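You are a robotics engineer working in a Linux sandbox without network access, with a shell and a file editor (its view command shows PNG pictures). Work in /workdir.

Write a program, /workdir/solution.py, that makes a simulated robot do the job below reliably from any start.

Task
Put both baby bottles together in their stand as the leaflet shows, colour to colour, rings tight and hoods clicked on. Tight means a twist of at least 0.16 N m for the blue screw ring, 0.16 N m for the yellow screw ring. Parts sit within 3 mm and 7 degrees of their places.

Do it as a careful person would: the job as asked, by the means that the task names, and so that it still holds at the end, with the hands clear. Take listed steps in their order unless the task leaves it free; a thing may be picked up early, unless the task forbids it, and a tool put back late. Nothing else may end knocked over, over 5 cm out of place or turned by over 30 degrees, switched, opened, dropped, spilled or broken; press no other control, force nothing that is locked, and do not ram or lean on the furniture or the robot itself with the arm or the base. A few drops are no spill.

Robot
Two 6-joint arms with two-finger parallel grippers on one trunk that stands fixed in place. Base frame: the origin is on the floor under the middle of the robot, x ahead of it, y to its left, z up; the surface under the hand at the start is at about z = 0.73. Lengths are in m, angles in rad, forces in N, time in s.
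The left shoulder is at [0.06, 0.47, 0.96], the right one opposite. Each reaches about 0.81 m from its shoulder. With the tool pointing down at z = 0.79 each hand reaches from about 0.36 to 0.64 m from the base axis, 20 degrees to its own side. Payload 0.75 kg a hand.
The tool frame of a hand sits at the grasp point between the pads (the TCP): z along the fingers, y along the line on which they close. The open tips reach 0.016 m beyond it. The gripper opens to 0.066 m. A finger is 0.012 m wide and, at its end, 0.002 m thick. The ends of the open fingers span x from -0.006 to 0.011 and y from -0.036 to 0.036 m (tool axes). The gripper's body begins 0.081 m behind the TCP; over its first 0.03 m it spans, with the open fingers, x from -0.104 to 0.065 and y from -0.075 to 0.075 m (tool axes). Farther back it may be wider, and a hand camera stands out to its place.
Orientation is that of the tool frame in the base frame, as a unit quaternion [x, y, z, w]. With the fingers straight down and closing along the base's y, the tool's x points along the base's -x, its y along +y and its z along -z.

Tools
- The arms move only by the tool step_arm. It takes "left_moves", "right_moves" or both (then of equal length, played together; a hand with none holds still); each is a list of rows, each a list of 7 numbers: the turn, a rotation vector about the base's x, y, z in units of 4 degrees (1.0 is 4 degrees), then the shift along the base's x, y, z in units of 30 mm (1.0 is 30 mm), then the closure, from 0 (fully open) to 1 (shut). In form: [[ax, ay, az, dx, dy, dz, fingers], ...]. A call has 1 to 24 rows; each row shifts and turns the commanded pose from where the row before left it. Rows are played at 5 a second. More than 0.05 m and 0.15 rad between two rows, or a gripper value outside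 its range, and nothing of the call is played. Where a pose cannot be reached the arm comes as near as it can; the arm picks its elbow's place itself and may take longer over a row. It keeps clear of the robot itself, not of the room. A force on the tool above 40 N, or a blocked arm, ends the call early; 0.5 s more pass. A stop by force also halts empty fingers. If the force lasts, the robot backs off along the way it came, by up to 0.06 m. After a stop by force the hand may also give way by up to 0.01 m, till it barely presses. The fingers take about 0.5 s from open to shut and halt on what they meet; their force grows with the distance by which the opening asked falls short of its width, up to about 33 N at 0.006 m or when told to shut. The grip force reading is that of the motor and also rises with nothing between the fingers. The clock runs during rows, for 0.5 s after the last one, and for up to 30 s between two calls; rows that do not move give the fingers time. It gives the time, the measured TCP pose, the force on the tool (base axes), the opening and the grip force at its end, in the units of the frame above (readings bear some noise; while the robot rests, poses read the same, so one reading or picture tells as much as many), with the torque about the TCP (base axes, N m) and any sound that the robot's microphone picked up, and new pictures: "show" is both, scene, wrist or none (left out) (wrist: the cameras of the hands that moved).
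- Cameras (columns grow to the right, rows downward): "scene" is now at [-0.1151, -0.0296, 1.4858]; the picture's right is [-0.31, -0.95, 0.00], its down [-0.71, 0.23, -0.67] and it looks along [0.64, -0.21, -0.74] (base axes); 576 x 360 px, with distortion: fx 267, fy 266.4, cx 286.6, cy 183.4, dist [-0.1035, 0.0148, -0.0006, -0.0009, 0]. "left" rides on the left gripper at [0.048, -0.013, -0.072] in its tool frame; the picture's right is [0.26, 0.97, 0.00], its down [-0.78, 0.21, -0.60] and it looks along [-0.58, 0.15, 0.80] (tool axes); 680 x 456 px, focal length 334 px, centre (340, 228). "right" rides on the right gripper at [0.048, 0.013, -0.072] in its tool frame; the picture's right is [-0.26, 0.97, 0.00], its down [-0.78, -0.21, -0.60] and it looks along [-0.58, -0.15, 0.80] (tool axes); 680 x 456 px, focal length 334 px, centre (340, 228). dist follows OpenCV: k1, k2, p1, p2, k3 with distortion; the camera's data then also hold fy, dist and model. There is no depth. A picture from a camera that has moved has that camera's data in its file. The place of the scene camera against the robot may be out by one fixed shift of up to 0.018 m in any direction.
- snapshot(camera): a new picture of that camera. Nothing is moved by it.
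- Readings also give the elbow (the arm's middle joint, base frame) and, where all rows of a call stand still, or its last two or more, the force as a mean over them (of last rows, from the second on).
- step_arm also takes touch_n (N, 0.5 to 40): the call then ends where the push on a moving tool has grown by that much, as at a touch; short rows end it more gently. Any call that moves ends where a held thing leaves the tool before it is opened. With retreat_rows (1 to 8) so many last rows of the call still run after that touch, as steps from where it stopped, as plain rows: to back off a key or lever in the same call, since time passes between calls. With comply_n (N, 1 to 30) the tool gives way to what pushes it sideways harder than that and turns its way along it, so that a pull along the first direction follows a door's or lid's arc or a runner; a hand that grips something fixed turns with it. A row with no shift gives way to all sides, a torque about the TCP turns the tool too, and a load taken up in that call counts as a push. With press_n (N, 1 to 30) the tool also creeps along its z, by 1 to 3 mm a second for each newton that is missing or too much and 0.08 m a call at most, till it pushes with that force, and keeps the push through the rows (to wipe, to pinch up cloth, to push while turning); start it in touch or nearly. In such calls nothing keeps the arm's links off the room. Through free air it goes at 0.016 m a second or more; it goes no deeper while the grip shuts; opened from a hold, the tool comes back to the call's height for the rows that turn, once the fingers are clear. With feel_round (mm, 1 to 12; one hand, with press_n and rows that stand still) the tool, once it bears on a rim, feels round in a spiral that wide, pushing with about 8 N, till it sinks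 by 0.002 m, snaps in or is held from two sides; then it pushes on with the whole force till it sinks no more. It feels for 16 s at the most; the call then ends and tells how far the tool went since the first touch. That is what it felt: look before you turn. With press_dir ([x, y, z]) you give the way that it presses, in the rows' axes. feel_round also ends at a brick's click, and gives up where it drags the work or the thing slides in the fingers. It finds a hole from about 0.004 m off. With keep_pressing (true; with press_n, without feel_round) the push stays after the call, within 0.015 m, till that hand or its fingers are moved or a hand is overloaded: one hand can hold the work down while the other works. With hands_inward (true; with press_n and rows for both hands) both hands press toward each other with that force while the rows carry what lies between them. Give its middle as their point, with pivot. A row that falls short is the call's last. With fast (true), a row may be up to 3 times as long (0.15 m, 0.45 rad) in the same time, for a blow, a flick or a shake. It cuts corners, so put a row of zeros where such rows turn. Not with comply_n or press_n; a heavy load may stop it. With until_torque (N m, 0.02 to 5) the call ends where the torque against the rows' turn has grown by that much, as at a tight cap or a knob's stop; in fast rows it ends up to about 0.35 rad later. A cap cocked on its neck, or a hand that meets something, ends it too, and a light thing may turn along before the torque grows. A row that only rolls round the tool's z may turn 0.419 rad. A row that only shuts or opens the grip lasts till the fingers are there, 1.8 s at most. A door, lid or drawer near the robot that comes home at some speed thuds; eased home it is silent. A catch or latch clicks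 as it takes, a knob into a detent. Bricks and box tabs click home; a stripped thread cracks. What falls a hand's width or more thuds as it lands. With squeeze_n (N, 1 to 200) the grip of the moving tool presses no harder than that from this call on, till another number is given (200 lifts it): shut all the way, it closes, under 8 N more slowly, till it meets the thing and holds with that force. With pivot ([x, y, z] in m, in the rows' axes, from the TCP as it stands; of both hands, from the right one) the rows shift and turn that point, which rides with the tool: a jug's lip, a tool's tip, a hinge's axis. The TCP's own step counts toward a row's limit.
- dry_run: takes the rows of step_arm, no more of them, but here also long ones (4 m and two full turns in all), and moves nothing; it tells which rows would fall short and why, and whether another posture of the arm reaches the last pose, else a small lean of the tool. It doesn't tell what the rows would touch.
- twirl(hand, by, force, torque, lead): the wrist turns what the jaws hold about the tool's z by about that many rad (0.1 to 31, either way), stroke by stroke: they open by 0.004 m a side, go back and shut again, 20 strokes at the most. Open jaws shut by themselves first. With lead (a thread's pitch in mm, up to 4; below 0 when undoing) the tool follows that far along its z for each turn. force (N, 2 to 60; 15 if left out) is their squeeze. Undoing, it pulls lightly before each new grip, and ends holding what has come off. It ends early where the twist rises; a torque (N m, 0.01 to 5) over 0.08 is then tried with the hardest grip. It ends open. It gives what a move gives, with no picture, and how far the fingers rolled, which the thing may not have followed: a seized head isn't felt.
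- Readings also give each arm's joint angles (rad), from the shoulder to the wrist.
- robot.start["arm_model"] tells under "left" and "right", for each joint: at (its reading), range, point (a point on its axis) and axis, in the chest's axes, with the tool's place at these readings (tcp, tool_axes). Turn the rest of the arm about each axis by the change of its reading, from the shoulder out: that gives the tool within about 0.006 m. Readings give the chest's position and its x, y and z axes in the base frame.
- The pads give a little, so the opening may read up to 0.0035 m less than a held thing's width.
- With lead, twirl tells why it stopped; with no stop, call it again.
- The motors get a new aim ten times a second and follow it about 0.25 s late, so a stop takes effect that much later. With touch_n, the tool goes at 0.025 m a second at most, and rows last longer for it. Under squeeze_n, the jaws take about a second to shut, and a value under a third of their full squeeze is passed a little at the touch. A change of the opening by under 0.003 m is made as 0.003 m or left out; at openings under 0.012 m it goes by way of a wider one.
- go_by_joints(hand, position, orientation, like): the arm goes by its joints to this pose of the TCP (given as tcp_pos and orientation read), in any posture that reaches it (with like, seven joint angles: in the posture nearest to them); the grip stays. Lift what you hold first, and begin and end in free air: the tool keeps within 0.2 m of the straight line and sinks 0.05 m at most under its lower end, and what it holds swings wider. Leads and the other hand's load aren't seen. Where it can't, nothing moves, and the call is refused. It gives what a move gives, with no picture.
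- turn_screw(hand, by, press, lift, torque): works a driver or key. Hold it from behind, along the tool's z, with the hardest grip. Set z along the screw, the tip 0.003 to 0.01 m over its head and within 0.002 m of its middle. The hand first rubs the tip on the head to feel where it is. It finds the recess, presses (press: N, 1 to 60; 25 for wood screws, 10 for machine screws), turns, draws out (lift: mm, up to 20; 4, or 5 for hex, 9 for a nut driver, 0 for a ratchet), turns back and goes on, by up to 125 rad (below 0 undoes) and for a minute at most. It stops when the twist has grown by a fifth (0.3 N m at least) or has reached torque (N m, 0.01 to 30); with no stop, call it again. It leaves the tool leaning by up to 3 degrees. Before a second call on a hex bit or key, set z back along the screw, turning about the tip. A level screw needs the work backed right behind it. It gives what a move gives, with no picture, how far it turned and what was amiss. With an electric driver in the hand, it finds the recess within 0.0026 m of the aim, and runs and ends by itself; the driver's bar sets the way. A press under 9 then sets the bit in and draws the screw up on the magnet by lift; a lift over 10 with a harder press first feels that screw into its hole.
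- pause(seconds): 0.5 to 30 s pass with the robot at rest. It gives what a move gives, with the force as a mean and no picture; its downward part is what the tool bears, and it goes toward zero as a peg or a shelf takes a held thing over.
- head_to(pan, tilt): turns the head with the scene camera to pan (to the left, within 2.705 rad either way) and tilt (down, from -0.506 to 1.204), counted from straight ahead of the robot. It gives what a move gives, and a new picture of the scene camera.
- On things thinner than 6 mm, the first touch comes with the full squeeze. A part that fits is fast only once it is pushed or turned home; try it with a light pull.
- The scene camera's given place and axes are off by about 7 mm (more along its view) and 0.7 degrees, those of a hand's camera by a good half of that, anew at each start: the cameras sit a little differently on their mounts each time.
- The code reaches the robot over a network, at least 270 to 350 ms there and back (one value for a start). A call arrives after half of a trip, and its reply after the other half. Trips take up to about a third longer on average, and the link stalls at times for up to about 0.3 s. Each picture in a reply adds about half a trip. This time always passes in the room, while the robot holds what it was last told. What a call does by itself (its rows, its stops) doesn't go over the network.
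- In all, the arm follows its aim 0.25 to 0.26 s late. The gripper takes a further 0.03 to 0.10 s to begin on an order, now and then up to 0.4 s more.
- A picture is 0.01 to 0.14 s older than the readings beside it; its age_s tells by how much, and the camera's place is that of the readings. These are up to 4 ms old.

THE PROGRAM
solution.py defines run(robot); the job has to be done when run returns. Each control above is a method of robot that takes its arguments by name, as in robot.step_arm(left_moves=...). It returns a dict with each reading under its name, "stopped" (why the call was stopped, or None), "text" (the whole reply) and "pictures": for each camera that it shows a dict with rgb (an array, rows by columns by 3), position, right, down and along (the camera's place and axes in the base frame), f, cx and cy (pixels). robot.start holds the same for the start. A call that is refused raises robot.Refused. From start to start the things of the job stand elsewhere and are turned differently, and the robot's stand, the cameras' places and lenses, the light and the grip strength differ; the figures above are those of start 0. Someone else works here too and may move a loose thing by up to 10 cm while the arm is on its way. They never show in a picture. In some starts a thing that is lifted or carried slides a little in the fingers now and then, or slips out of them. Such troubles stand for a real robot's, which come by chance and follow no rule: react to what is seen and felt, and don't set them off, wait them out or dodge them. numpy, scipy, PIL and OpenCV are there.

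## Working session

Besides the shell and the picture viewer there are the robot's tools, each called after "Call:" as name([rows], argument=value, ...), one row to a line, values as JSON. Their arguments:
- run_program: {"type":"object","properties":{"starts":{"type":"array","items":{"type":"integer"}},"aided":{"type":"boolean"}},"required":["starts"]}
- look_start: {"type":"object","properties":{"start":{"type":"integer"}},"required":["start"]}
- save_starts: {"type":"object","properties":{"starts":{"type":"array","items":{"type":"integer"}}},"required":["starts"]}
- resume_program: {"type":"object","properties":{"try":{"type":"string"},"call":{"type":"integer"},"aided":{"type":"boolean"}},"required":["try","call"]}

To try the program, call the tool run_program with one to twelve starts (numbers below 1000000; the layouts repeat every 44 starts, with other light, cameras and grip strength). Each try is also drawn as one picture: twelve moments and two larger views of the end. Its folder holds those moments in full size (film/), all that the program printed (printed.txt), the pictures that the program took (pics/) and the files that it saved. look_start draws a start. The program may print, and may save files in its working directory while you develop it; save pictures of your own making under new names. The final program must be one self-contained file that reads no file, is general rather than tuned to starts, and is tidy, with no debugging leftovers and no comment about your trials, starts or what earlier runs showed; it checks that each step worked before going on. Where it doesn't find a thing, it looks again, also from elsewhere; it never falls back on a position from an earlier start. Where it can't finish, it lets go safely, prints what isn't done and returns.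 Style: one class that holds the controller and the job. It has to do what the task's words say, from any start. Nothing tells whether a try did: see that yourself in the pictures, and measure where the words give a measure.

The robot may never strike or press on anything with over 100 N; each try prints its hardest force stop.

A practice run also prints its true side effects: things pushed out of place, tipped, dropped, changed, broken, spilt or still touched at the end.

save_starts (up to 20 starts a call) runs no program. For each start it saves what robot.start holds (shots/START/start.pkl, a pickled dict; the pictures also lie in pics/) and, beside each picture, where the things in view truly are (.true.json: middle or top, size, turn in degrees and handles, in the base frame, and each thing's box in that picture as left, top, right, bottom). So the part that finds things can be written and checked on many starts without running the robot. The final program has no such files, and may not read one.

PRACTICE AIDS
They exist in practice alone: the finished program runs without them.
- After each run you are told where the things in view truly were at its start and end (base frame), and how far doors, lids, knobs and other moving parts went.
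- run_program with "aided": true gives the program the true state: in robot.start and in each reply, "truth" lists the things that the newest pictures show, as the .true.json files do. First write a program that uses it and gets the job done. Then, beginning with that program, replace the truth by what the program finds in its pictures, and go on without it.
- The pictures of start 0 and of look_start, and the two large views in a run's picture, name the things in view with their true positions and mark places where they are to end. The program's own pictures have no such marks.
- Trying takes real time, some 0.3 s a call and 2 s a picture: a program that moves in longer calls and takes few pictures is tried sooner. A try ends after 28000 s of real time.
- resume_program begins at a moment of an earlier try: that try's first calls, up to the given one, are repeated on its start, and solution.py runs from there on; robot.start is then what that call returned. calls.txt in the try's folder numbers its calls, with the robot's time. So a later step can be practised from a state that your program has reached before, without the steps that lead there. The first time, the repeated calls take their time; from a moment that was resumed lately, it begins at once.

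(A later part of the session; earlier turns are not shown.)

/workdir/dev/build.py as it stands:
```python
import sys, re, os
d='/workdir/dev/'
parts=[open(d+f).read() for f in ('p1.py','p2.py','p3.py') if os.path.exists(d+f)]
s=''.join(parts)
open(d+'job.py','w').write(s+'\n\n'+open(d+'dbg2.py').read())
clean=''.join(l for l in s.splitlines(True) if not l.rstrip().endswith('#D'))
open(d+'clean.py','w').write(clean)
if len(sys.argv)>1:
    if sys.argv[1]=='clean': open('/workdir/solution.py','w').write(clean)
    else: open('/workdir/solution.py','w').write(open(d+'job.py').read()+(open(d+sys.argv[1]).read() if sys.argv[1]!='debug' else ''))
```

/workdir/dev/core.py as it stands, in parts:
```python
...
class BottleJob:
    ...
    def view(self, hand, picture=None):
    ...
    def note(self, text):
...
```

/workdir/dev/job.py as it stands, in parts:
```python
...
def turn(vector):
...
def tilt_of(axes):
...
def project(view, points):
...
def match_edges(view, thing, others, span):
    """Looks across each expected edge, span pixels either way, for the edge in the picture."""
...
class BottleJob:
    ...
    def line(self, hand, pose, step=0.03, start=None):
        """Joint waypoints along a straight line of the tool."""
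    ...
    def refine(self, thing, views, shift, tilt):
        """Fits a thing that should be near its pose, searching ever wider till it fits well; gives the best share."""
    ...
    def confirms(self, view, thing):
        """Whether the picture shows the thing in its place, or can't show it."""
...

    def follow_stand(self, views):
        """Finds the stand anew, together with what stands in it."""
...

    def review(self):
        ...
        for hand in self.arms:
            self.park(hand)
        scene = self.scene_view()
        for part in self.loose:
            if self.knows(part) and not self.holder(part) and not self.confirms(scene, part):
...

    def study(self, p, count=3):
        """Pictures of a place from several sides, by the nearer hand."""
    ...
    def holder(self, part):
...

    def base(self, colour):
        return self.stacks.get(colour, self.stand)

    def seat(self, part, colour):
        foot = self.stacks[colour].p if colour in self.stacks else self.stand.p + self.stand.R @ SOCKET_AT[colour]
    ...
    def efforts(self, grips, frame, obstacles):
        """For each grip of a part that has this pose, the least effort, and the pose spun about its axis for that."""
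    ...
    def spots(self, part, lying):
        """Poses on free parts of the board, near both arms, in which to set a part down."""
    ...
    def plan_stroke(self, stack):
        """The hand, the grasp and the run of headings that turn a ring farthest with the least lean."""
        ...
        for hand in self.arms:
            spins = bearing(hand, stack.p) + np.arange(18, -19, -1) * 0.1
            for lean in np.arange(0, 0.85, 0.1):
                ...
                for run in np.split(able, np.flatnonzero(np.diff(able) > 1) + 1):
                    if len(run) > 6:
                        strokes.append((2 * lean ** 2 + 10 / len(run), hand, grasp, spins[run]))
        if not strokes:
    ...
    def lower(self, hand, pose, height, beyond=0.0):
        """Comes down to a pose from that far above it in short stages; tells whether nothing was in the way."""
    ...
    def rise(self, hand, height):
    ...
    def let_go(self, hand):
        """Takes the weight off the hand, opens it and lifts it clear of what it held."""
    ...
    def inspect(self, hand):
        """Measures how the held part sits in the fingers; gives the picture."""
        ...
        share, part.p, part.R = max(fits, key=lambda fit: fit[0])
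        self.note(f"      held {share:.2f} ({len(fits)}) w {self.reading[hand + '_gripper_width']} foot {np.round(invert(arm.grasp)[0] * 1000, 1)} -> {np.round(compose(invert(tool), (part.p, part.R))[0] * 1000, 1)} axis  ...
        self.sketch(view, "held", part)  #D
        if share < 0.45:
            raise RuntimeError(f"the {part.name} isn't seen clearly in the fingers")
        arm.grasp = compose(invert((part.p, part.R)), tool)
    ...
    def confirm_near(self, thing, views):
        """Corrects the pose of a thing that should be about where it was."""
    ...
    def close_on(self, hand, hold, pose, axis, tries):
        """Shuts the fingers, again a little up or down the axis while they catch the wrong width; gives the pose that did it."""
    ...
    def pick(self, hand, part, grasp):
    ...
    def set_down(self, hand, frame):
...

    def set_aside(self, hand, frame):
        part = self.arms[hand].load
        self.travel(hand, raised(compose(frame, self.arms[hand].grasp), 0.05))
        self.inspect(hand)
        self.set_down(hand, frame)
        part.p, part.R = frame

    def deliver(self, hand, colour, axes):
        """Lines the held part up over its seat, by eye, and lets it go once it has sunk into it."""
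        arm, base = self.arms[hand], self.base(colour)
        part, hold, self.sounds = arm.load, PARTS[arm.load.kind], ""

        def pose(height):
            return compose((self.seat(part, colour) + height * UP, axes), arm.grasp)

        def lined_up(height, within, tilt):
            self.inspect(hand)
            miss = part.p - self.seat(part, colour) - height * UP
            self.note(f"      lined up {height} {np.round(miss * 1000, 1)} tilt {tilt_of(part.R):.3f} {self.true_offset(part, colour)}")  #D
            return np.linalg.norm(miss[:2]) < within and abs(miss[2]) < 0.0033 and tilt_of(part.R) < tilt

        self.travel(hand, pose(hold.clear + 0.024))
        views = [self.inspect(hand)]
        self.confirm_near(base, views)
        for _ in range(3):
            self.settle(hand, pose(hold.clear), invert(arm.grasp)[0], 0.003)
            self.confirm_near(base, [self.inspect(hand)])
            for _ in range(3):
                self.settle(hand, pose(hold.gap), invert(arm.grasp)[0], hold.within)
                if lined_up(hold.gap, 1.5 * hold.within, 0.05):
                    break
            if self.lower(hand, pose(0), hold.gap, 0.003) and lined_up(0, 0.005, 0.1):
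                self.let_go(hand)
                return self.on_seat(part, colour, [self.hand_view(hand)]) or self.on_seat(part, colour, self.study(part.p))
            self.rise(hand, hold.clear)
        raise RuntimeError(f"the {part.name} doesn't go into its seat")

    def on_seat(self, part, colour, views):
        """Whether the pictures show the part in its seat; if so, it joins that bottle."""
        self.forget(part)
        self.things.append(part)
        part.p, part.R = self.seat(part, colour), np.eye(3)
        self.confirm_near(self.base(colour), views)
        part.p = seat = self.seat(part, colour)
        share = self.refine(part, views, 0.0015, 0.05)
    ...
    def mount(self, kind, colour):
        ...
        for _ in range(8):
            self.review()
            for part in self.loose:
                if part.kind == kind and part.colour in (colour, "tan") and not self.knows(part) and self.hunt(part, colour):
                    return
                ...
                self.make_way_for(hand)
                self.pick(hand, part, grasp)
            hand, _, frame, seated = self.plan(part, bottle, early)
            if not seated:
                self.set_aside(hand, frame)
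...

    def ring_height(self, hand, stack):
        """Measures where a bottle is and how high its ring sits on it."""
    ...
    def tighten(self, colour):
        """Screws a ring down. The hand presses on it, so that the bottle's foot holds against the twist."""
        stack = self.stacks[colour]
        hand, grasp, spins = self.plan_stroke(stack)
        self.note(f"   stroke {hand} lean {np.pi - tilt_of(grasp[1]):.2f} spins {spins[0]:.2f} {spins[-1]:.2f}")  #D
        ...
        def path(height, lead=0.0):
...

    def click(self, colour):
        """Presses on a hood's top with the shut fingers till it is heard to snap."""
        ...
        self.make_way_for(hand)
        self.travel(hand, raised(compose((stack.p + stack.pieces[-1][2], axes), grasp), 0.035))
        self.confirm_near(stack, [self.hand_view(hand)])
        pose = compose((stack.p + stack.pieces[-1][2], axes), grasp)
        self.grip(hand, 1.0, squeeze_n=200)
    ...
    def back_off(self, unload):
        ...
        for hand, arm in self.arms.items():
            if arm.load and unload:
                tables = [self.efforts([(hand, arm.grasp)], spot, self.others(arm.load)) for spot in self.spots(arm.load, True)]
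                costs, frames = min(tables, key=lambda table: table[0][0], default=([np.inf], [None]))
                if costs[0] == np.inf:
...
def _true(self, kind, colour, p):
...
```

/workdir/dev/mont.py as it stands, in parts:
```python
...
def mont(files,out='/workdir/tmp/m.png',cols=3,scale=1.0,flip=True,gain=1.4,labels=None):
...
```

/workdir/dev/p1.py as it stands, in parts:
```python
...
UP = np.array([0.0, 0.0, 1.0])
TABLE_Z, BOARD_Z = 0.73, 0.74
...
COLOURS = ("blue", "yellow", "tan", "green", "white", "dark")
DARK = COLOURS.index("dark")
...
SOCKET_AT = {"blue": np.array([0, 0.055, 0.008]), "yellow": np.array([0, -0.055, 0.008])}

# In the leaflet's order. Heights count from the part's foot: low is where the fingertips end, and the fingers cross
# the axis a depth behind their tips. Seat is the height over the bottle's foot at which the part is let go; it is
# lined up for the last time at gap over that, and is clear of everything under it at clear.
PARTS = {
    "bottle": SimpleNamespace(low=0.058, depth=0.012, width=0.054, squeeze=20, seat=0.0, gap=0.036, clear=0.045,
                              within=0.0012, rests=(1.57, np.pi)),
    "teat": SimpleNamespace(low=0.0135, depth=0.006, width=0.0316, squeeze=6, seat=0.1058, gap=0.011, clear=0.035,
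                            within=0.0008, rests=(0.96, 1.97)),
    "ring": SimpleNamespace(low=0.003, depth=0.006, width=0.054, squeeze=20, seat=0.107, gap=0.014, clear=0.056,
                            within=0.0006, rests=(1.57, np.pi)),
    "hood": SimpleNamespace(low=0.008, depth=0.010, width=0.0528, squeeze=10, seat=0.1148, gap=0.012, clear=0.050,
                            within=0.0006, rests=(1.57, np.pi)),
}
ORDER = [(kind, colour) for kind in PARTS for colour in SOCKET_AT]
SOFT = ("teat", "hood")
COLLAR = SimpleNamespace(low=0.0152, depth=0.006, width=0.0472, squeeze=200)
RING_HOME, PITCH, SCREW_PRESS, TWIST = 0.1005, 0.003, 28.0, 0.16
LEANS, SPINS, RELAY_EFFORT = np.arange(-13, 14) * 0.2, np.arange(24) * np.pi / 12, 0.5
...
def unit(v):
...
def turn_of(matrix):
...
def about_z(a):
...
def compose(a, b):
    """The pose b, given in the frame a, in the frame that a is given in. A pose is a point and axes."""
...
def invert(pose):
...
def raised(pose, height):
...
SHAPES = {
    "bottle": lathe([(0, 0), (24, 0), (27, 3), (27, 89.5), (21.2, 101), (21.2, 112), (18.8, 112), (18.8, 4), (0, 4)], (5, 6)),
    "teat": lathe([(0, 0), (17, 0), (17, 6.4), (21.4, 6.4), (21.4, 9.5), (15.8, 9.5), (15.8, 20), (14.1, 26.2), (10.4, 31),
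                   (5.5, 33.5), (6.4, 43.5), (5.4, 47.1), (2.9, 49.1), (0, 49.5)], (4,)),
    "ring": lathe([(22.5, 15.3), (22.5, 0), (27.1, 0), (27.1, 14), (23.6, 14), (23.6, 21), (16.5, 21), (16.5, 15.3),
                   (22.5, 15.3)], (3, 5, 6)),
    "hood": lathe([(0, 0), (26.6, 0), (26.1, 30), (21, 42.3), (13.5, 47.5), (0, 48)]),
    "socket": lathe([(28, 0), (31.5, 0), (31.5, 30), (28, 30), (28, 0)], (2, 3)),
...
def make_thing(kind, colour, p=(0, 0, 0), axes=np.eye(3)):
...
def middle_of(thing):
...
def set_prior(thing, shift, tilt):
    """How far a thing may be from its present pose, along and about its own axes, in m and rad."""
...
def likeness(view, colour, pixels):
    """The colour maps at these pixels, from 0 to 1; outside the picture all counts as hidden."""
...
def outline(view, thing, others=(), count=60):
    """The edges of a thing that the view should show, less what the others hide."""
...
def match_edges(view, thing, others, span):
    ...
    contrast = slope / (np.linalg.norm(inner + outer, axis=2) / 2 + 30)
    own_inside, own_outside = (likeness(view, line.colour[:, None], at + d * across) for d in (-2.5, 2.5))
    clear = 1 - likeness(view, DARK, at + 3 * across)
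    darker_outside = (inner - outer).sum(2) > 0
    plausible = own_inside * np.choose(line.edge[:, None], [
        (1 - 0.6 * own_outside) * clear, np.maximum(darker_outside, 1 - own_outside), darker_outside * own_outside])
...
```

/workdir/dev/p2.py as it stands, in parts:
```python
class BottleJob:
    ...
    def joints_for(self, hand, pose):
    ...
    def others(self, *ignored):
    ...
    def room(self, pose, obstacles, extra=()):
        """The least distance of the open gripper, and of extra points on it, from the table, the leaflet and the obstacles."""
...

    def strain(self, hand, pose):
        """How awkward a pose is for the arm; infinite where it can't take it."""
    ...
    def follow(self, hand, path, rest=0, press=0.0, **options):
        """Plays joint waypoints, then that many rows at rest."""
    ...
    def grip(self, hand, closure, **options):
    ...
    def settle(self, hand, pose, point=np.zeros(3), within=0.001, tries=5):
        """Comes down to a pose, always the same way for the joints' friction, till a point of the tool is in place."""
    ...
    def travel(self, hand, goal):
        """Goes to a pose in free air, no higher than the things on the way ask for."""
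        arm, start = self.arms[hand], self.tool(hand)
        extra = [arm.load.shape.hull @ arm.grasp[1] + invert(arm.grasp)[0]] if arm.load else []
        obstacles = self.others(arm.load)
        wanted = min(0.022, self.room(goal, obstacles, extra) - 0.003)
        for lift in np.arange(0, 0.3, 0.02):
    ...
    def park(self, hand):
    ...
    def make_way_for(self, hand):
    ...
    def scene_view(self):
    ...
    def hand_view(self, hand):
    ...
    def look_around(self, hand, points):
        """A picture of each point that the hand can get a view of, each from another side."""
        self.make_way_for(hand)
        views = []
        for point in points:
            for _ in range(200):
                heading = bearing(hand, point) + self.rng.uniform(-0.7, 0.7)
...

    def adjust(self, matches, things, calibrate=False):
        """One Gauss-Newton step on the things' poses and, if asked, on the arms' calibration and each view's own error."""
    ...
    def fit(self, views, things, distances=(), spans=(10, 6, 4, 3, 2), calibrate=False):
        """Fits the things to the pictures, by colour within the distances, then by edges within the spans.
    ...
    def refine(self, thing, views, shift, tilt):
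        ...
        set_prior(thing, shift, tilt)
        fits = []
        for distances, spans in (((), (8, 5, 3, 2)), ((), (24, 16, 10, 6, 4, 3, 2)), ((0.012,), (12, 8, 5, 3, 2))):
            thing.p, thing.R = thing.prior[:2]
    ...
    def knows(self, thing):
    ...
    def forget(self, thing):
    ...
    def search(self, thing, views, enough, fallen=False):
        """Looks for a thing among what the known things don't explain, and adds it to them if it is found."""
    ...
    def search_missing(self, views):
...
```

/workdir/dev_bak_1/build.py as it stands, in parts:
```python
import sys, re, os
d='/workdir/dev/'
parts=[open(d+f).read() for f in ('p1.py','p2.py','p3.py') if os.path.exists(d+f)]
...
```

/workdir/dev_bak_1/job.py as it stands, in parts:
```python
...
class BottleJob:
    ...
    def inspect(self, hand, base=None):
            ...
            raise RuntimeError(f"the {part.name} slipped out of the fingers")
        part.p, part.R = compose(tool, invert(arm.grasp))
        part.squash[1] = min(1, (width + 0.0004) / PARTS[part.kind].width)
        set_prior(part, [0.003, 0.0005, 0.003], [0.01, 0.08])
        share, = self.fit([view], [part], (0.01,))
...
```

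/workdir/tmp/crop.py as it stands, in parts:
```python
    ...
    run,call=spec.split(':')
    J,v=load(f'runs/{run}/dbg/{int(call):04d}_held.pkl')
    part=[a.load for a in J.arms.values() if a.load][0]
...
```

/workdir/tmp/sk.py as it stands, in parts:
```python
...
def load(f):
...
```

```bash
cd /workdir && cat > tmp/hood.py <<'E'
import sys; sys.path.insert(0,'tmp')
from sk import *
from scipy.optimize import least_squares
import job
obs=[]
for run in ('033_start0','033_start1','033_start2'):
    seen=0
    for f in sorted(glob.glob(f'runs/{run}/dbg/0*.pkl')):
        if 'ring' in f or 'seat' in f or int(f.split('/')[-1][:4])<480: continue
        J,v=load(f)
        held=[a.load for a in J.arms.values() if a.load]
        if 'held' in f:
            if not held or held[0].kind!='hood' or held[0].p[2]<0.905 and held[0].p[2]>0.8: continue
            t=held[0]; inhand=True
        else:
            c=[t for t in J.things if t.kind=='hood' and t.p[2]<0.75 and np.linalg.norm(t.p-v.p)<0.2]
            if held or not c: continue
            t=c[0]; inhand=False
        m=match_edges(v,t,J.things,8)
        if m is None or len(m.points)<30: continue
        k=m.weights>0.3*m.weights.max()
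        tilt=[x['tilt'] for x in v.truth if 'hood' in x['name'] and x['name'].startswith(t.colour)]
        if not tilt or tilt[0]>3 or tilt_of(t.R)>0.06: continue
        obs.append(SimpleNamespace(v=SimpleNamespace(p=v.p,R=v.R,f=v.f,centre=v.centre),p=t.p,R=t.R,px=m.pixels[k],n=m.normals[k],inhand=inhand,f=f))
print(len(obs),sum(o.inhand for o in obs))
A=np.arange(96)*np.pi/48
def pts(par,sq):
    rz=np.array([(par[0],0),(par[1],par[2]),(par[3],par[4]),(par[5],par[6])])/1000
    P=np.array([np.column_stack([r*np.cos(A),r*np.sin(A)*sq,np.full(96,z)]) for r,z in rz]).reshape(-1,3)
    return np.vstack([P,[0,0,par[7]/1000]])
p0=np.array([26.6,26.1,30,21,42.3,13.5,47.5,48,1.0])
def res1(par,o,x):
    R=o.R@turn([x[3],x[4],0]); P=pts(par,par[8] if o.inhand else 1)@R.T+o.p+x[:3]/1000
    u=project(o.v,P)
    return np.r_[((u@o.n.T).max(0)-(o.px*o.n).sum(1))*0.5, x[:3]/(2 if o.inhand else [3,3,1]), x[3:]/(0.03 if o.inhand else 0.01)]
def res(z):
    return np.concatenate([res1(z[:9],o,z[9+5*i:14+5*i]) for i,o in enumerate(obs)]+[(z[:9]-p0)/([2]*8+[.02]),[(z[7]-48)/.05]])
z=np.r_[p0,np.zeros(5*len(obs))]
from scipy.sparse import lil_matrix
n=[len(res1(p0,o,np.zeros(5))) for o in obs]; S=lil_matrix((sum(n)+10,len(z))); S[:,:9]=1; a=0
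for i,k in enumerate(n): S[a:a+k,9+5*i:14+5*i]=1; a+=k
r=least_squares(res,z,jac_sparsity=S,loss='cauchy',f_scale=0.5,x_scale=np.r_[[1]*8,.02,[1,1,1,.02,.02]*len(obs)],max_nfev=40)
print(np.round(r.x[:9],2), np.median(abs(res(z)))*2, np.median(abs(r.fun))*2)
for i,o in enumerate(obs): print(o.f[5:],np.round(r.x[9+5*i:14+5*i],3), round(np.median(abs(res1(r.x[:9],o,r.x[9+5*i:14+5*i])))*2,2))
E
python3 tmp/hood.py
```

```text
21 12
[26.8  26.02 30.25 21.18 42.03 13.59 47.55 48.    0.98] 0.36993166770946573 0.2352047134908588
033_start0/dbg/0494_near.pkl [-0.06  -0.087  0.005  0.002 -0.   ] 0.43
033_start0/dbg/0506_held.pkl [ 0.079  0.142 -0.106 -0.002  0.002] 0.35
033_start0/dbg/0510_held.pkl [ 0.067  0.122 -0.113  0.001  0.003] 0.65
033_start0/dbg/0525_near.pkl [ 0.075 -0.014  0.119  0.003  0.001] 0.38
033_start0/dbg/0536_held.pkl [ 0.071  0.248 -0.177 -0.003  0.002] 0.27
033_start0/dbg/0551_near.pkl [-0.092  0.005  0.136  0.003  0.   ] 0.13
033_start0/dbg/0562_held.pkl [ 0.007  0.073 -0.051  0.001 -0.001] 0.21
033_start0/dbg/0577_near.pkl [-0.039 -0.132  0.143 -0.     0.002] 0.21
033_start0/dbg/0603_near.pkl [-0.041 -0.056  0.149  0.     0.001] 0.15
033_start0/dbg/0614_held.pkl [ 0.089  0.156 -0.064 -0.    -0.   ] 0.33
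033_start0/dbg/0616_held.pkl [ 0.062  0.13   0.02  -0.001  0.   ] 0.4
033_start1/dbg/0521_near.pkl [ 0.144 -0.004 -0.015  0.001 -0.   ] 0.17
033_start1/dbg/0533_held.pkl [ 0.071 -0.198 -0.081 -0.002 -0.001] 0.12
033_start1/dbg/0535_held.pkl [ 0.074 -0.168  0.008 -0.002 -0.001] 0.25
033_start1/dbg/0597_near.pkl [ 0.066 -0.121 -0.046 -0.001  0.   ] 0.26
033_start1/dbg/0609_held.pkl [-0.131  0.1    0.285 -0.002 -0.   ] 0.2
033_start2/dbg/0493_near.pkl [ 0.069  0.051 -0.025  0.    -0.   ] 0.14
033_start2/dbg/0505_held.pkl [ 0.026  0.033  0.298 -0.003  0.001] 0.47
033_start2/dbg/0508_held.pkl [-0.088  0.012  0.233 -0.002  0.001] 0.49
033_start2/dbg/0552_near.pkl [ 0.086  0.066 -0.044 -0.    -0.001] 0.13
033_start2/dbg/0565_held.pkl [ 0.038 -0.004 -0.051 -0.001 -0.001] 0.64
```

```bash
cd /workdir && sed -i 's/lathe(\[(0, 0), (26.6, 0), (26.1, 30), (21, 42.3), (13.5, 47.5), (0, 48)\])/lathe([(0, 0), (26.8, 0), (26, 30.2), (21.2, 42), (13.6, 47.5), (0, 48)])/; s/"hood": SimpleNamespace(low=0.008, depth=0.010, width=0.0528/"hood": SimpleNamespace(low=0.008, depth=0.010, width=0.0531/' dev/p1.py && python3 dev/build.py && cat dev/mont.py && cat > tmp/unconf.py <<'E'
import sys; sys.path.insert(0,'tmp')
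from sk import *
import job
ims=[]
for spec in sys.argv[1:]:
    run,call=spec.split(':')
    J,v=load(f'runs/{run}/dbg/{int(call):04d}_held.pkl')
    part=[a.load for a in J.arms.values() if a.load][0]
    part.shape=SHAPES[part.kind]; part.pieces=[(part.shape,part.colour,np.zeros(3))]
    print(spec,J.refine(part,[v],[.003,.0005,.003],[.01,.08]),part.squash)
    l=outline(v,part,J.things); m=match_edges(v,part,J.things,2)
    im=np.clip(v.rgb[...,::-1]*1.5,0,255).astype(np.uint8).copy()
    vis=likeness(v,DARK,l.pixels+3*l.normals)<.5
    for p,k in zip(l.pixels,vis): cv2.circle(im,tuple(np.round(p).astype(int)),2,(0,0,255) if k else (255,0,0),-1)
    for p in m.pixels: cv2.circle(im,tuple(np.round(p).astype(int)),2,(0,255,0),-1)
    mp=np.dstack([v.maps[COLOURS.index(part.colour)],v.maps[DARK],v.maps[2]])
    ims+=[im,mp]
mont(ims,cols=4,scale=0.75,gain=1.0,labels=[a for a in sys.argv[1:] for _ in 'ab'])
E
python3 tmp/unconf.py 033_start1:609 033_start1:615 033_start1:535 033_start0:207
```

```text
import sys, cv2, numpy as np
def mont(files,out='/workdir/tmp/m.png',cols=3,scale=1.0,flip=True,gain=1.4,labels=None):
    ims=[]
    for i,f in enumerate(files):
        im=cv2.imread(f) if isinstance(f,str) else f
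        if flip and im.shape[1]==680: im=im[::-1,::-1]
        im=cv2.resize(im,(int(680*scale),int(456*scale)),interpolation=cv2.INTER_AREA if scale<1 else cv2.INTER_CUBIC)
        im=np.clip(im*gain,0,255).astype(np.uint8)
        lab=labels[i] if labels else (f.split('/')[-1] if isinstance(f,str) else '')
        cv2.putText(im,lab,(5,15),0,0.5,(0,255,255),1)
        ims.append(im)
    while len(ims)%cols: ims.append(np.zeros_like(ims[0]))
    cv2.imwrite(out,np.vstack([np.hstack(ims[i:i+cols]) for i in range(0,len(ims),cols)]))
if __name__=='__main__':
    mont(sys.argv[3:],cols=int(sys.argv[1]),scale=float(sys.argv[2]))
033_start1:609 0.475 [1.         0.99242424 1.        ]
033_start1:615 0.6025641025641025 [1. 1. 1.]
033_start1:535 0.6794871794871795 [1.         0.98295455 1.        ]
033_start0:207 0.44366197183098594 [1. 1. 1.]
```

View /workdir/tmp/m.png

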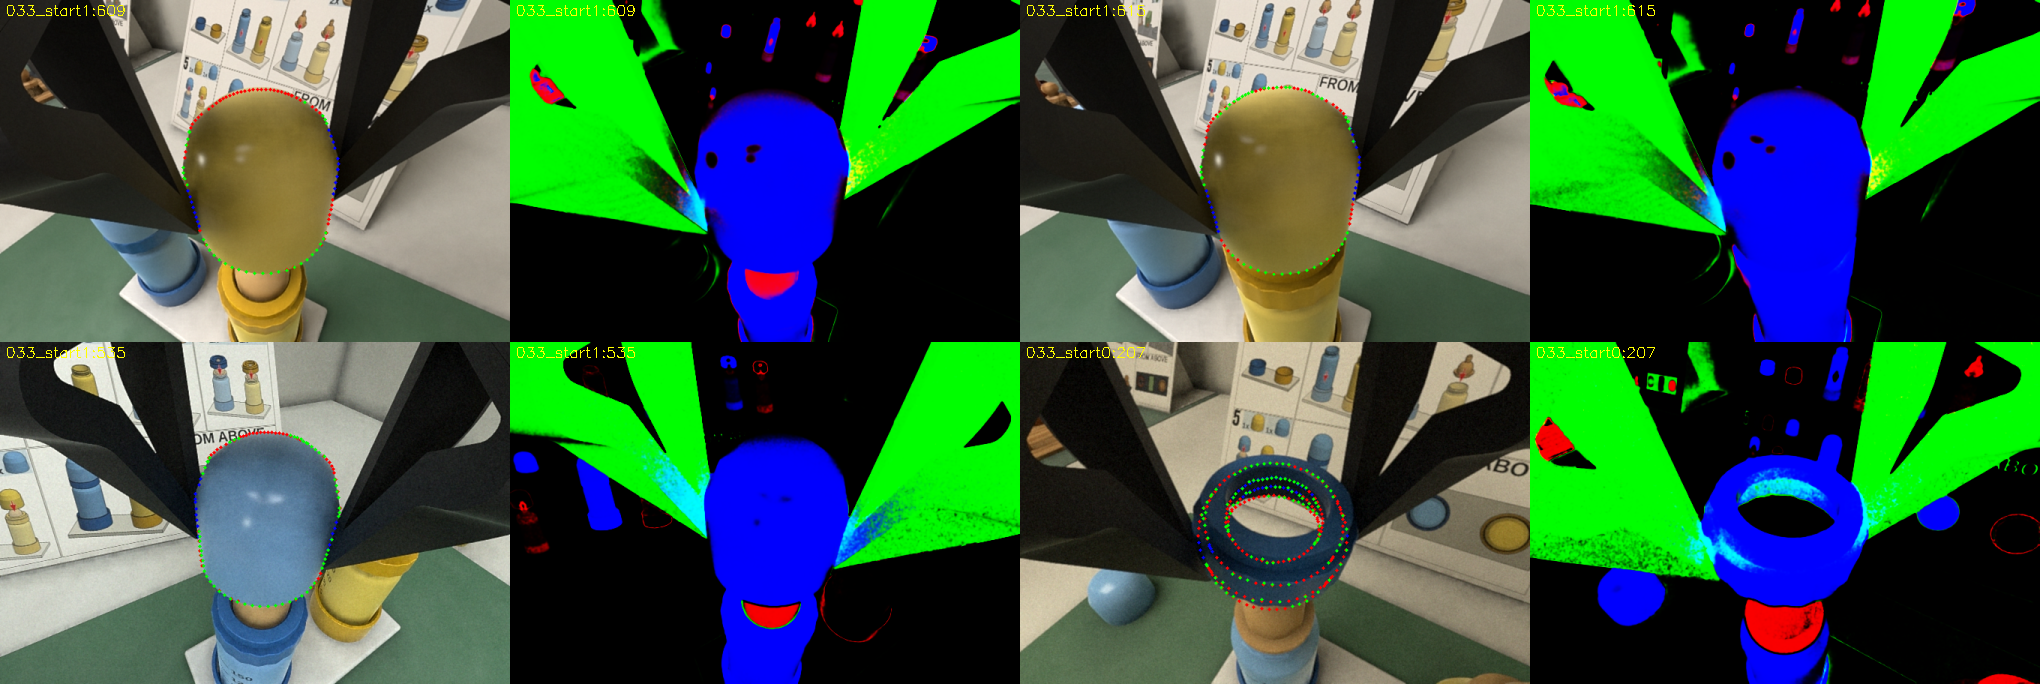

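```bash
cd /workdir && python3 - <<'E'
def sub(f,a,b):
    s=open(f).read(); assert s.count(a)==1,(f,a,s.count(a)); open(f,'w').write(s.replace(a,b))
sub('dev/p1.py','''    own_inside, own_outside = (likeness(view, line.colour[:, None], at + d * across) for d in (-2.5, 2.5))
''','''    under_gloss = np.maximum(2.5, 0.0015 * view.f / line.depth)[:, None, None]
    own_inside, own_deeper, own_outside = (likeness(view, line.colour[:, None], at + d * across) for d in (-2.5, -under_gloss, 2.5))
''')
sub('dev/p1.py','plausible = own_inside * np.choose','plausible = np.maximum(own_inside, 0.8 * own_deeper) * np.choose')
E
python3 dev/build.py; cat > tmp/held.py <<'E'
import sys; sys.path.insert(0,'tmp')
from sk import *
from job import _true
import collections
out=collections.defaultdict(list)
for run in sys.argv[1:]:
    prev=None
    for f in sorted(glob.glob(f'runs/{run}/dbg/0*_held.pkl')):
        J,v=load(f); hand=v.hand; arm=J.arms[hand]; part=arm.load
        part.shape=SHAPES[part.kind]; part.pieces=[(part.shape,part.colour,np.zeros(3))]
        if part.kind=='hood': part.squash[1]=min(1,part.squash[1]*.0528/.0531)
        tool=J.tool(hand,v.q); call=int(f.split('/')[-1][:4])
        if prev and prev[0]==part.name and call-prev[1]<9: arm.grasp=prev[2]
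        part.p,part.R=compose(tool,invert(arm.grasp))
        s=J.refine(part,[v],[.003,.0005,.003],[.01,.08])
        if s>.6: arm.grasp=compose(invert((part.p,part.R)),tool)
        prev=part.name,call,arm.grasp
        a=_true(J,part.kind,part.colour,middle_of(part))
        out[part.kind].append(f"{call}:{s:.2f}/{np.degrees(tilt_of(part.R)):.0f}({a and a['tilt']})")
    for k in out: print(run,k,' '.join(out[k]))
    out.clear()
E
python3 tmp/held.py 033_start0 033_start1 033_start2
```

```text
033_start0 bottle 65:0.81/0(1) 67:0.85/0(0) 69:0.86/0(0) 74:0.89/0(0) 95:0.72/0(0) 97:0.71/2(0) 100:0.76/2(2) 102:0.83/0(0) 107:0.90/0(0)
033_start0 teat 125:0.97/1(0) 127:0.97/0(1) 130:0.96/0(2) 133:0.96/2(0) 158:0.83/2(1) 160:0.94/1(1) 163:0.89/2(1) 166:0.89/1(0)
033_start0 ring 185:0.95/0(1) 188:0.96/0(2) 194:0.87/1(1) 199:0.86/0(0) 203:0.96/11(12) 207:0.39/2(7) 211:0.48/14(15) 213:0.41/16(14) 221:0.25/29(14) 224:0.29/40(6) 227:0.45/48(6) 231:0.44/47(5) 354:0.94/1(1) 356:0.94/1(1) 359:0.93/0(1) 363:0.85/0(1)
033_start0 hood 506:0.98/1(0) 510:0.91/1(1) 536:0.94/1(0) 562:0.96/2(1) 589:0.78/1(1) 614:0.87/0(0) 616:0.82/1(1) 620:0.75/1(1) 623:0.66/6(22) 626:0.93/12(23) 628:0.86/6(17) 630:0.82/2(13) 636:0.90/2(12) 639:0.93/1(20)
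033_start1 teat 68:0.96/2(1) 154:0.95/1(1) 156:0.99/0(1) 159:0.96/1(1) 162:0.96/1(1) 181:0.97/2(1) 183:0.96/0(1) 187:0.96/0(1) 190:0.95/1(0)
033_start1 bottle 93:0.80/1(1) 96:0.83/1(0) 99:0.85/1(1) 104:0.90/0(0) 125:0.71/1(1) 127:0.72/1(1) 130:0.70/1(1) 135:0.76/1(0)
033_start1 ring 215:0.97/3(2) 237:0.97/1(1) 239:0.95/0(2) 244:0.95/0(1) 248:0.88/0(1) 388:0.94/0(1) 390:0.93/1(0) 395:0.96/1(1) 399:0.96/0(1) 403:0.86/1(2)
033_start1 hood 533:0.97/2(0) 535:0.94/0(2) 538:0.91/0(2) 541:0.82/2(0) 544:0.80/13(14) 548:0.96/4(5) 551:0.80/1(0) 554:0.81/11(12) 559:0.85/11(9) 565:0.79/0(15) 568:0.79/3(5) 609:0.80/2(0) 612:0.95/1(2) 615:0.94/6(7) 619:0.80/2(2) 621:0.65/11(10) 624:0.72/1(1) 627:0.92/10(10) 630:0.73/2(2) 635:0.62/10(9) 641:0.69/0(2) 644:0.81/6(1)
033_start2 bottle 67:0.87/2(2) 69:0.93/0(0) 71:0.93/0(0) 76:0.87/0(0) 97:0.75/1(1) 99:0.83/0(0) 102:0.85/0(0) 107:0.90/0(0)
033_start2 teat 127:0.94/2(1) 129:0.97/0(1) 132:0.96/0(1) 135:0.95/2(1) 154:0.99/3(0) 156:0.97/0(2) 158:0.92/0(2) 161:0.89/2(0)
033_start2 ring 181:0.92/1(0) 183:0.94/0(1) 187:0.98/0(1) 191:0.91/1(1) 325:0.90/1(1) 328:0.89/1(1) 331:0.96/1(1) 334:0.92/0(0) 338:0.95/1(0)
033_start2 hood 462:0.97/3(0) 465:0.99/1(3) 468:0.95/1(4) 471:0.90/3(1) 505:0.96/1(0) 508:0.93/1(1) 511:0.91/4(4) 515:0.83/3(3) 518:0.80/3(3) 538:0.62/2(22) 563:0.94/2(0) 565:0.94/1(3) 567:0.86/2(4) 570:0.80/3(6) 601:0.83/3(2) 603:0.88/1(4) 605:0.82/0(4) 608:0.91/3(1)
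```

```bash
cd /workdir && cat > tmp/ed.py <<'E'
def sub(f,a,b):
    s=open(f).read(); assert s.count(a)==1,(f,a,s.count(a)); open(f,'w').write(s.replace(a,b))
def between(f,a,b,new):
    s=open(f).read(); assert s.count(a)==1,(f,a,s.count(a)); i=s.index(a); j=s.index(b,i); open(f,'w').write(s[:i]+new+s[j:])
p1,p2,p3='/workdir/dev/p1.py','/workdir/dev/p2.py','/workdir/dev/p3.py'
E
python3 - <<'E'
import sys; sys.path.insert(0,'/workdir/tmp')
from ed import *
between(p1,'# In the leaflet','ORDER = ','''# In the leaflet's order. Heights count from the part's foot: low is where the fingertips end, and the fingers cross
# the axis a depth behind their tips. Seat is the height over the bottle's foot at which the part is let go; it is
# lined up for the last time at gap over that, and is clear of everything under it at clear. Sway is how far a
# picture may turn it in the fingers, and rests are the tilts at which it can lie.
PARTS = {
    "bottle": SimpleNamespace(low=0.058, depth=0.012, width=0.054, squeeze=20, seat=0.0, gap=0.036, clear=0.045,
                              within=0.0012, sway=0.08, rests=(1.57, np.pi)),
    "teat": SimpleNamespace(low=0.0135, depth=0.006, width=0.0316, squeeze=6, seat=0.1058, gap=0.011, clear=0.035,
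                            within=0.0008, sway=0.08, rests=(0.96, 1.97)),
    "ring": SimpleNamespace(low=0.003, depth=0.006, width=0.054, squeeze=30, seat=0.107, gap=0.013, clear=0.056,
                            within=0.0006, sway=0.08, rests=(1.57, np.pi)),
    "hood": SimpleNamespace(low=0.008, depth=0.010, width=0.0531, squeeze=10, seat=0.1148, gap=0.012, clear=0.050,
                            within=0.0007, sway=0.004, rests=(1.57, np.pi)),
}
''')
sub(p1,'0.1005, 0.003, 28.0, 0.16','0.1005, 0.003, 26.0, 0.16')
sub(p2,'''        arm, start = self.arms[hand], self.tool(hand)
        extra = [arm.load.shape.hull @ arm.grasp[1] + invert(arm.grasp)[0]] if arm.load else []
        obstacles = self.others(arm.load)
''','''        start, extra, obstacles = self.tool(hand), self.load_points(hand), self.others(self.arms[hand].load)
''')
sub(p2,'''    def strain(self, hand, pose):''','''    def load_points(self, hand):
        arm = self.arms[hand]
        return [arm.load.shape.hull @ arm.grasp[1] + invert(arm.grasp)[0]] if arm.load else []

    def strain(self, hand, pose):''')
sub(p2,'''    def adjust(self, matches''','''    def look_beside(self, hand, pose):
        """Two pictures of what lies under a pose, past the fingers and their load."""
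        across = unit(pose[1][:, 1] * [1, 1, 0])
        backward = np.cross(UP, across) * (0.015 + 0.1 * pose[1][2, 0])
        obstacles, views = self.others(self.arms[hand].load), []
        for side in (1, -1, 0.5, -0.5, 0):
            choices = [(pose[0] + 0.065 * side * across + backward + lift * UP, pose[1]) for lift in np.arange(0, 0.1, 0.015)]
            free = [p for p in choices if self.strain(hand, p) < np.inf and self.room(p, obstacles, self.load_points(hand)) > 0.018]
            if free and len(views) < 2:
                self.travel(hand, free[0])
                views.append(self.inspect(hand) if self.arms[hand].load else self.hand_view(hand))
        return views or [self.hand_view(hand)]

    def adjust(self, matches''')
between(p3,'    def follow_stand(self','    def study(self','''    def find_stand(self, views):
        """Fits the stand with all that stands in it, then each bottle in its socket; tells whether it was found."""
        stand, things = self.stand, self.things
        whole = make_thing("stand", "white", np.r_[stand.p[:2], BOARD_Z], stand.R)
        whole.pieces[1:1] = [(shape, colour, offset + (stack.p - stand.p) @ stand.R)
                             for stack in self.stacks.values() for shape, colour, offset in stack.pieces]
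        self.things = [self.board] + self.others(stand, *self.stacks.values())
        share = self.refine(whole, views, [0.006, 0.006, 0.0005], 0.002)
        found = share > 0.6 or self.search(whole, views, 0.6)
        self.things = things
        self.note(f"      stand {share:.2f} {found} moved {np.round((whole.p - stand.p) * 1000, 1)} yaw {np.degrees(turn_of(whole.R)[2]):.1f}")  #D
        if found:
            stand.p, stand.R = whole.p, about_z(turn_of(whole.R)[2])
            for colour, stack in self.stacks.items():
                stack.p, stack.R = stand.p + stand.R @ SOCKET_AT[colour], np.eye(3)
                set_prior(stack, [0.0008, 0.0008, 0.0002], 0.001)
                self.fit(views, [stack], spans=(5, 3, 2))
        self.sketch(views[0], "stand")  #D
        self.sketch(views[-1], "stand")  #D
        return found

    def check_stand(self, views):
        if not self.find_stand(views):
            raise RuntimeError("the stand isn't where it was")

    def review(self):
        """Checks from the head that all things are where they were, and looks for those that aren't."""
        for hand in self.arms:
            self.park(hand)
        scene = self.scene_view()
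        for part in self.loose:
            if self.knows(part) and not self.holder(part) and not self.confirms(scene, part):
                self.forget(part)
        if not self.confirms(scene, self.stand):
            self.find_stand([scene])
            self.check_stand(self.study(self.stand.p))
        self.search_missing([scene])

''')
between(p3,'    def base(self','    def seat(self','')
sub(p3,'np.arange(18, -19, -1) * 0.1','np.arange(13, -14, -1) * 0.135')
sub(p3,'''                    if len(run) > 6:
                        strokes.append((2 * lean ** 2 + 10 / len(run)''','''                    if len(run) > 6:
                        strokes.append((2 * lean ** 2 + 7 / len(run)''')
between(p3,'        fits = []\n        for swing','        self.note(f"      held','''        part.p, part.R = compose(tool, invert(arm.grasp))
        share = self.refine(part, [view], [0.003, 0.0005, 0.003], [0.004, PARTS[part.kind].sway])
''')
sub(p3,' ({len(fits)}) w ',' w ')
sub(p3,'''        if share < 0.45:
            raise RuntimeError(f"the {part.name} isn't seen''','''        if share < 0.58:
            raise RuntimeError(f"the {part.name} isn't seen''')
between(p3,'    def set_aside(self','    def on_seat(self','''    def set_aside(self, hand, frame):
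        part = self.arms[hand].load
        self.travel(hand, raised(compose(frame, self.arms[hand].grasp), 0.05))
        self.inspect(hand)
        self.set_down(hand, frame)
        part.p, part.R = frame

    def unload(self, hand):
        """Sets the held part down on a free spot, by feel."""
        arm = self.arms[hand]
        tables = [self.efforts([(hand, arm.grasp)], spot, self.others(arm.load)) for spot in self.spots(arm.load, True)]
        costs, frames = min(tables, key=lambda table: table[0][0], default=([np.inf], [None]))
        if costs[0] == np.inf:
            raise RuntimeError(f"there is no room for the {arm.load.name}")
        self.travel(hand, raised(compose(frames[0], arm.grasp), 0.05))
        self.set_down(hand, frames[0])

    def deliver(self, hand, colour, axes):
        """Lines the held part up over its seat, by eye, and lets it go once it has sunk into it."""
        arm = self.arms[hand]
        part, hold, self.sounds = arm.load, PARTS[arm.load.kind], ""

        def pose(height):
            return compose((self.seat(part, colour) + height * UP, axes), arm.grasp)

        def lined_up(height, within, tilt):
            self.inspect(hand)
            miss = part.p - self.seat(part, colour) - height * UP
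            self.note(f"      lined up {height} {np.round(miss * 1000, 1)} tilt {tilt_of(part.R):.3f} {self.true_offset(part, colour)}")  #D
            return np.linalg.norm(miss[:2]) < within and abs(miss[2]) < 0.0033 and tilt_of(part.R) < tilt

        self.check_stand(self.look_beside(hand, pose(hold.clear)))
        self.travel(hand, pose(hold.clear + 0.024))
        self.settle(hand, pose(hold.clear), invert(arm.grasp)[0], 0.004)
        for _ in range(3):
            self.settle(hand, pose(hold.gap), invert(arm.grasp)[0], hold.within)
            if lined_up(hold.gap, 1.5 * hold.within, 0.05):
                break
        if not (self.lower(hand, pose(0), hold.gap, 0.003) and lined_up(0, 0.005, 0.12)):
            self.rise(hand, hold.clear)
            self.unload(hand)
            raise RuntimeError(f"the {part.name} didn't go into its seat")
        self.let_go(hand)
        return self.on_seat(part, colour, [self.hand_view(hand)]) or self.on_seat(part, colour, self.study(part.p))

''')
sub(p3,'        self.confirm_near(self.base(colour), views)\n','        self.find_stand(views)\n')
sub(p3,'''                self.pick(hand, part, grasp)
''','''                self.pick(hand, part, grasp)
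            self.inspect(self.holder(part))
''')
between(p3,'    def ring_height(self','    def click(self','''    def ring_height(self, stack, views):
        """Measures where a bottle is and how high its ring sits on it."""
        self.check_stand(views)
        shape, colour, offset = stack.pieces.pop()
        ring = make_thing("ring", colour, stack.p + offset)
        share = self.refine(ring, views, [0.0005, 0.0005, 0.002], 0.002)
        height = ring.p[2] - stack.p[2] if share > 0.55 else offset[2]
        stack.pieces.append((shape, colour, height * UP))
        self.note(f"   ring {share:.2f} height {offset[2] * 1000:.1f} -> {height * 1000:.1f} {self.true_ring(colour)}")  #D
        return height

    def twist(self, hand, path, press):
        """Plays a part of a stroke; gives the torque against it."""
        self.follow(hand, path, press=press)
        self.note(f"      turn {len(path)} F {self.reading[hand + '_ft_force']} T {self.reading[hand + '_ft_torque']} w {self.reading[hand + '_gripper_width']} p {np.round(self.tool(hand)[0] * 1000, 1)}")  #D
        return self.reading[hand + "_ft_torque"][2]

    def stroke(self, hand, path, heights, friction):
        """Turns the gripped ring, pressing on it so that the bottle's foot holds against the twist.

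        Near home it goes bit by bit and feels the twist. Gives how far it got and whether the ring is tight."""
        press = SCREW_PRESS * np.interp(heights - RING_HOME, [0.001, 0.0015], [1, 0.75])
        last, twists = max(0, (heights > RING_HOME + 0.001).sum() - 1), [0, 0]
        self.twist(hand, path[:1] * 3 + path[:last + 1], np.r_[press[0] * np.arange(1, 4) / 4, press[:last + 1]])
        while last < len(path) - 1 and not (twists[-2] > TWIST and twists[-1] > 1.4 * TWIST):
            first, last = last + 1, min(last + 3, len(path) - 1)
            twists.append(self.twist(hand, path[first:last + 1], press[first:last + 1]) - friction)
        self.follow(hand, [path[last]] * 3, press=press[last] * np.array([2, 1, 0]) / 3)
        return last, twists[-2] > TWIST and twists[-1] > 1.4 * TWIST

    def tighten(self, colour):
        """Screws a ring down stroke by stroke, always about the same axis, so that the stand doesn't wander."""
        self.review()
        stack = self.stacks[colour]
        hand, grasp, spins = self.plan_stroke(stack)
        self.note(f"   stroke {hand} lean {np.pi - tilt_of(grasp[1]):.2f} spins {spins[0]:.2f} {spins[-1]:.2f}")  #D

        def pose(spin, height):
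            return compose((foot + height * UP, about_z(spin)), grasp)

        def path(heights):
            return [self.joints_for(hand, pose(*at)) for at in np.broadcast(spins, heights)]

        foot = stack.p
        height = self.ring_height(stack, self.look_beside(hand, pose(np.median(spins), RING_HOME + 0.06)))
        foot, last, tight = stack.p, 6, False
        self.travel(hand, pose(spins[0], height + 0.05))
        self.settle(hand, pose(spins[0], height + 0.026), within=0.004)
        friction = np.mean([self.twist(hand, path(height + 0.026)[i:i + 2], 0.0) for i in (1, 3, 5)])
        for _ in range(int(10 * np.pi / np.ptp(spins))):
            self.follow(hand, path(height + 0.026)[last::-1])
            self.check_stand([self.hand_view(hand)])
            self.note(f"   height {height * 1000:.1f} off {np.round((stack.p - foot) * 1000, 1)} {self.true_ring(colour)}")  #D
            if np.linalg.norm((stack.p - foot)[:2]) > 0.004:
                foot = stack.p
            self.settle(hand, pose(spins[0], height), within=0.0012)
            offset = self.close_on(hand, COLLAR, pose(spins[0], height), UP, 4)[0][2] - pose(spins[0], height)[0][2]
            heights = np.maximum(RING_HOME, height - PITCH * (spins[0] - spins) / (2 * np.pi))
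            last, tight = self.stroke(hand, path(heights + offset), heights, friction)
            height = heights[last]
            stack.pieces[-1] = (*stack.pieces[-1][:2], height * UP)
            self.grip(hand, 0.0)
            self.rise(hand, 0.055 if tight else 0.02)
            if tight:
                break
        if not tight or self.ring_height(stack, [self.hand_view(hand)]) > RING_HOME + 0.0025:
            raise RuntimeError(f"the {colour} ring isn't tight")

''')
sub(p3,'''        stack = self.stacks[colour]
        top = SimpleNamespace''','''        self.review()
        stack = self.stacks[colour]
        top = SimpleNamespace''')
sub(p3,'''        self.make_way_for(hand)
        self.travel(hand, raised(compose((stack.p + stack.pieces[-1][2], axes), grasp), 0.035))
        self.confirm_near(stack, [self.hand_view(hand)])
''','''        self.travel(hand, raised(compose((stack.p + stack.pieces[-1][2], axes), grasp), 0.035))
        self.check_stand([self.hand_view(hand)])
''')
sub(p3,'        self.confirm_near(stack, [self.hand_view(hand)])\n','        self.check_stand([self.hand_view(hand)])\n')
between(p3,'''            if arm.load and unload:''','            self.park(hand)\n\n    def attempt','''            if arm.load and unload:
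                self.unload(hand)
''')
E
python3 dev/build.py debug; grep -n "confirm_near\|base(" dev/p3.py; cat > tmp/st.py <<'E'
import sys; sys.path.insert(0,'tmp')
from sk import *
from job import _true
for run in sys.argv[1:]:
    for f in sorted(glob.glob(f'runs/{run}/dbg/0*_held.pkl'))[::3]+sorted(glob.glob(f'runs/{run}/dbg/0*_ring.pkl'))[::2]:
        J,v=load(f); msg=[]; J.note=msg.append
        a=_true(J,'stand','',0)
        t0=time.process_time(); J.find_stand([v])
        s=''
        for c,st in J.stacks.items():
            b=_true(J,'bottle',c,0)
            if b: s+=f" {c} {np.round((st.p-b['centre'])[:2]*1000,1)}"
        print(f[5:],msg[-1][6:],a and a['yaw']+90,s,f'{time.process_time()-t0:.1f}s')
E
python3 tmp/st.py 033_start0 | cut -c15-150
```

```text
216:    def confirm_near(self, thing, views):
245:        self.confirm_near(part, [self.hand_view(hand)])
/0065_held.pkl stand 0.95 True moved [ 0.3 -0.2  0.3] yaw 0.3 0.0  0.0s
/0074_held.pkl stand 0.65 True moved [-0.2 -0.4  0.8] yaw 1.0 0.0  0.1s
/0100_held.pkl stand 0.84 True moved [-2.1 -0.5  1.4] yaw -0.2 0.0  blue [ 3.8 -0.3] 0.1s
/0125_held.pkl stand 0.77 True moved [0.5 0.6 1.4] yaw -1.0 1.0  blue [ 3.6 -0.1] yellow [0.7 1.3] 0.1s
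/0133_held.pkl stand 0.87 True moved [0.3 0.1 0.4] yaw 0.1 1.0  blue [ 3.8 -0.7] yellow [2.7 0.1] 0.0s
/0163_held.pkl stand 0.82 True moved [0.7 0.2 0.3] yaw 0.5 1.0  blue [ 3.7 -0.1] yellow [1.9 0.3] 0.2s
/0188_held.pkl stand 0.79 True moved [0.7 0.2 0.5] yaw 0.8 1.0  blue [4.2 0.8] yellow [ 4.5 -1.1] 0.2s
/0203_held.pkl stand 0.64 True moved [ 0.3 -0.1  0.5] yaw 1.0 1.0  blue [ 2.5 -2.1] yellow [3.1 0.1] 0.2s
/0213_held.pkl stand 0.63 True moved [0.9 0.3 0.6] yaw 0.5 1.0  blue [ 4.  -0.3] yellow [ 4.4 -1.1] 0.2s
/0227_held.pkl stand 0.70 True moved [-0.4  0.7  0.2] yaw 2.6 4.0  blue [ 5.1 -0.5] yellow [3.4 1.8] 0.2s
/0356_held.pkl stand 0.71 True moved [-1.  -0.1  0.7] yaw 4.3 4.0  blue [4.1 1. ] yellow [3.7 2. ] 0.2s
/0506_held.pkl stand 0.27 False moved [ 5.5 -6.5  0. ] yaw 14.8 2.0  blue [-14.6   7.6] yellow [ 0.9 -0.1] 6.0s
/0562_held.pkl stand 0.36 False moved [ 0.9  0.  -0.2] yaw 19.2 2.0  blue [-26.7   5.7] yellow [0.1 0.3] 12.9s
/0616_held.pkl stand 0.40 False moved [-1.7 -1.2  0.1] yaw 10.5 2.0  blue [-2.7 -2.6] yellow [12.2 -4.6] 13.8s
/0626_held.pkl stand 0.37 False moved [ 0.  -0.2 -0.1] yaw 8.7 2.0  blue [-4.6 -3.8] yellow [12.2 -4.6] 15.8s
/0636_held.pkl stand 0.38 False moved [ 0.3 -0.3  0.3] yaw 7.5 2.0  blue [-4.5 -3.9] yellow [12.2 -4.6] 16.8s
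/0237_ring.pkl stand 0.79 True moved [-0.3 -0.3  0.3] yaw 2.6 4.0  blue [6.2 0.2] yellow [ 2.5 -0.1] 0.2s
/0269_ring.pkl stand 0.77 True moved [-0.4  0.   0.2] yaw 2.3 4.0  blue [6.8 2.1] yellow [2.1 1.1] 0.2s
/0305_ring.pkl stand 0.68 True moved [-0.8  0.1  0.6] yaw 2.0 4.0  blue [6.4 3. ] yellow [1.5 2.2] 0.2s
/0336_ring.pkl stand 0.72 True moved [-1.2  0.1  0.3] yaw 1.7 4.0  blue [8.  3.1] yellow [1.7 3.2] 0.2s
/0382_ring.pkl stand 0.79 True moved [-0.9  0.5 -1. ] yaw 3.8 4.0  blue [2.5 2. ] yellow [4.2 2.5] 0.3s
/0420_ring.pkl stand 0.53 False moved [-2.5  0.9  0.6] yaw 5.0 3.0  blue [7.3 2.3] yellow [ 4.7 -3.4] 20.3s
/0461_ring.pkl stand 0.53 False moved [-4.4  0.5  0.5] yaw 6.7 2.0  blue [9.3 6.3] yellow [ 4.4 -2.2] 19.8s
/0487_ring.pkl stand 0.57 True moved [  45.9 -116.2    0.4] yaw -121.4 2.0  blue [ 107.2 -186.8] yellow [ 10.2 -19.2] 17.9s
```

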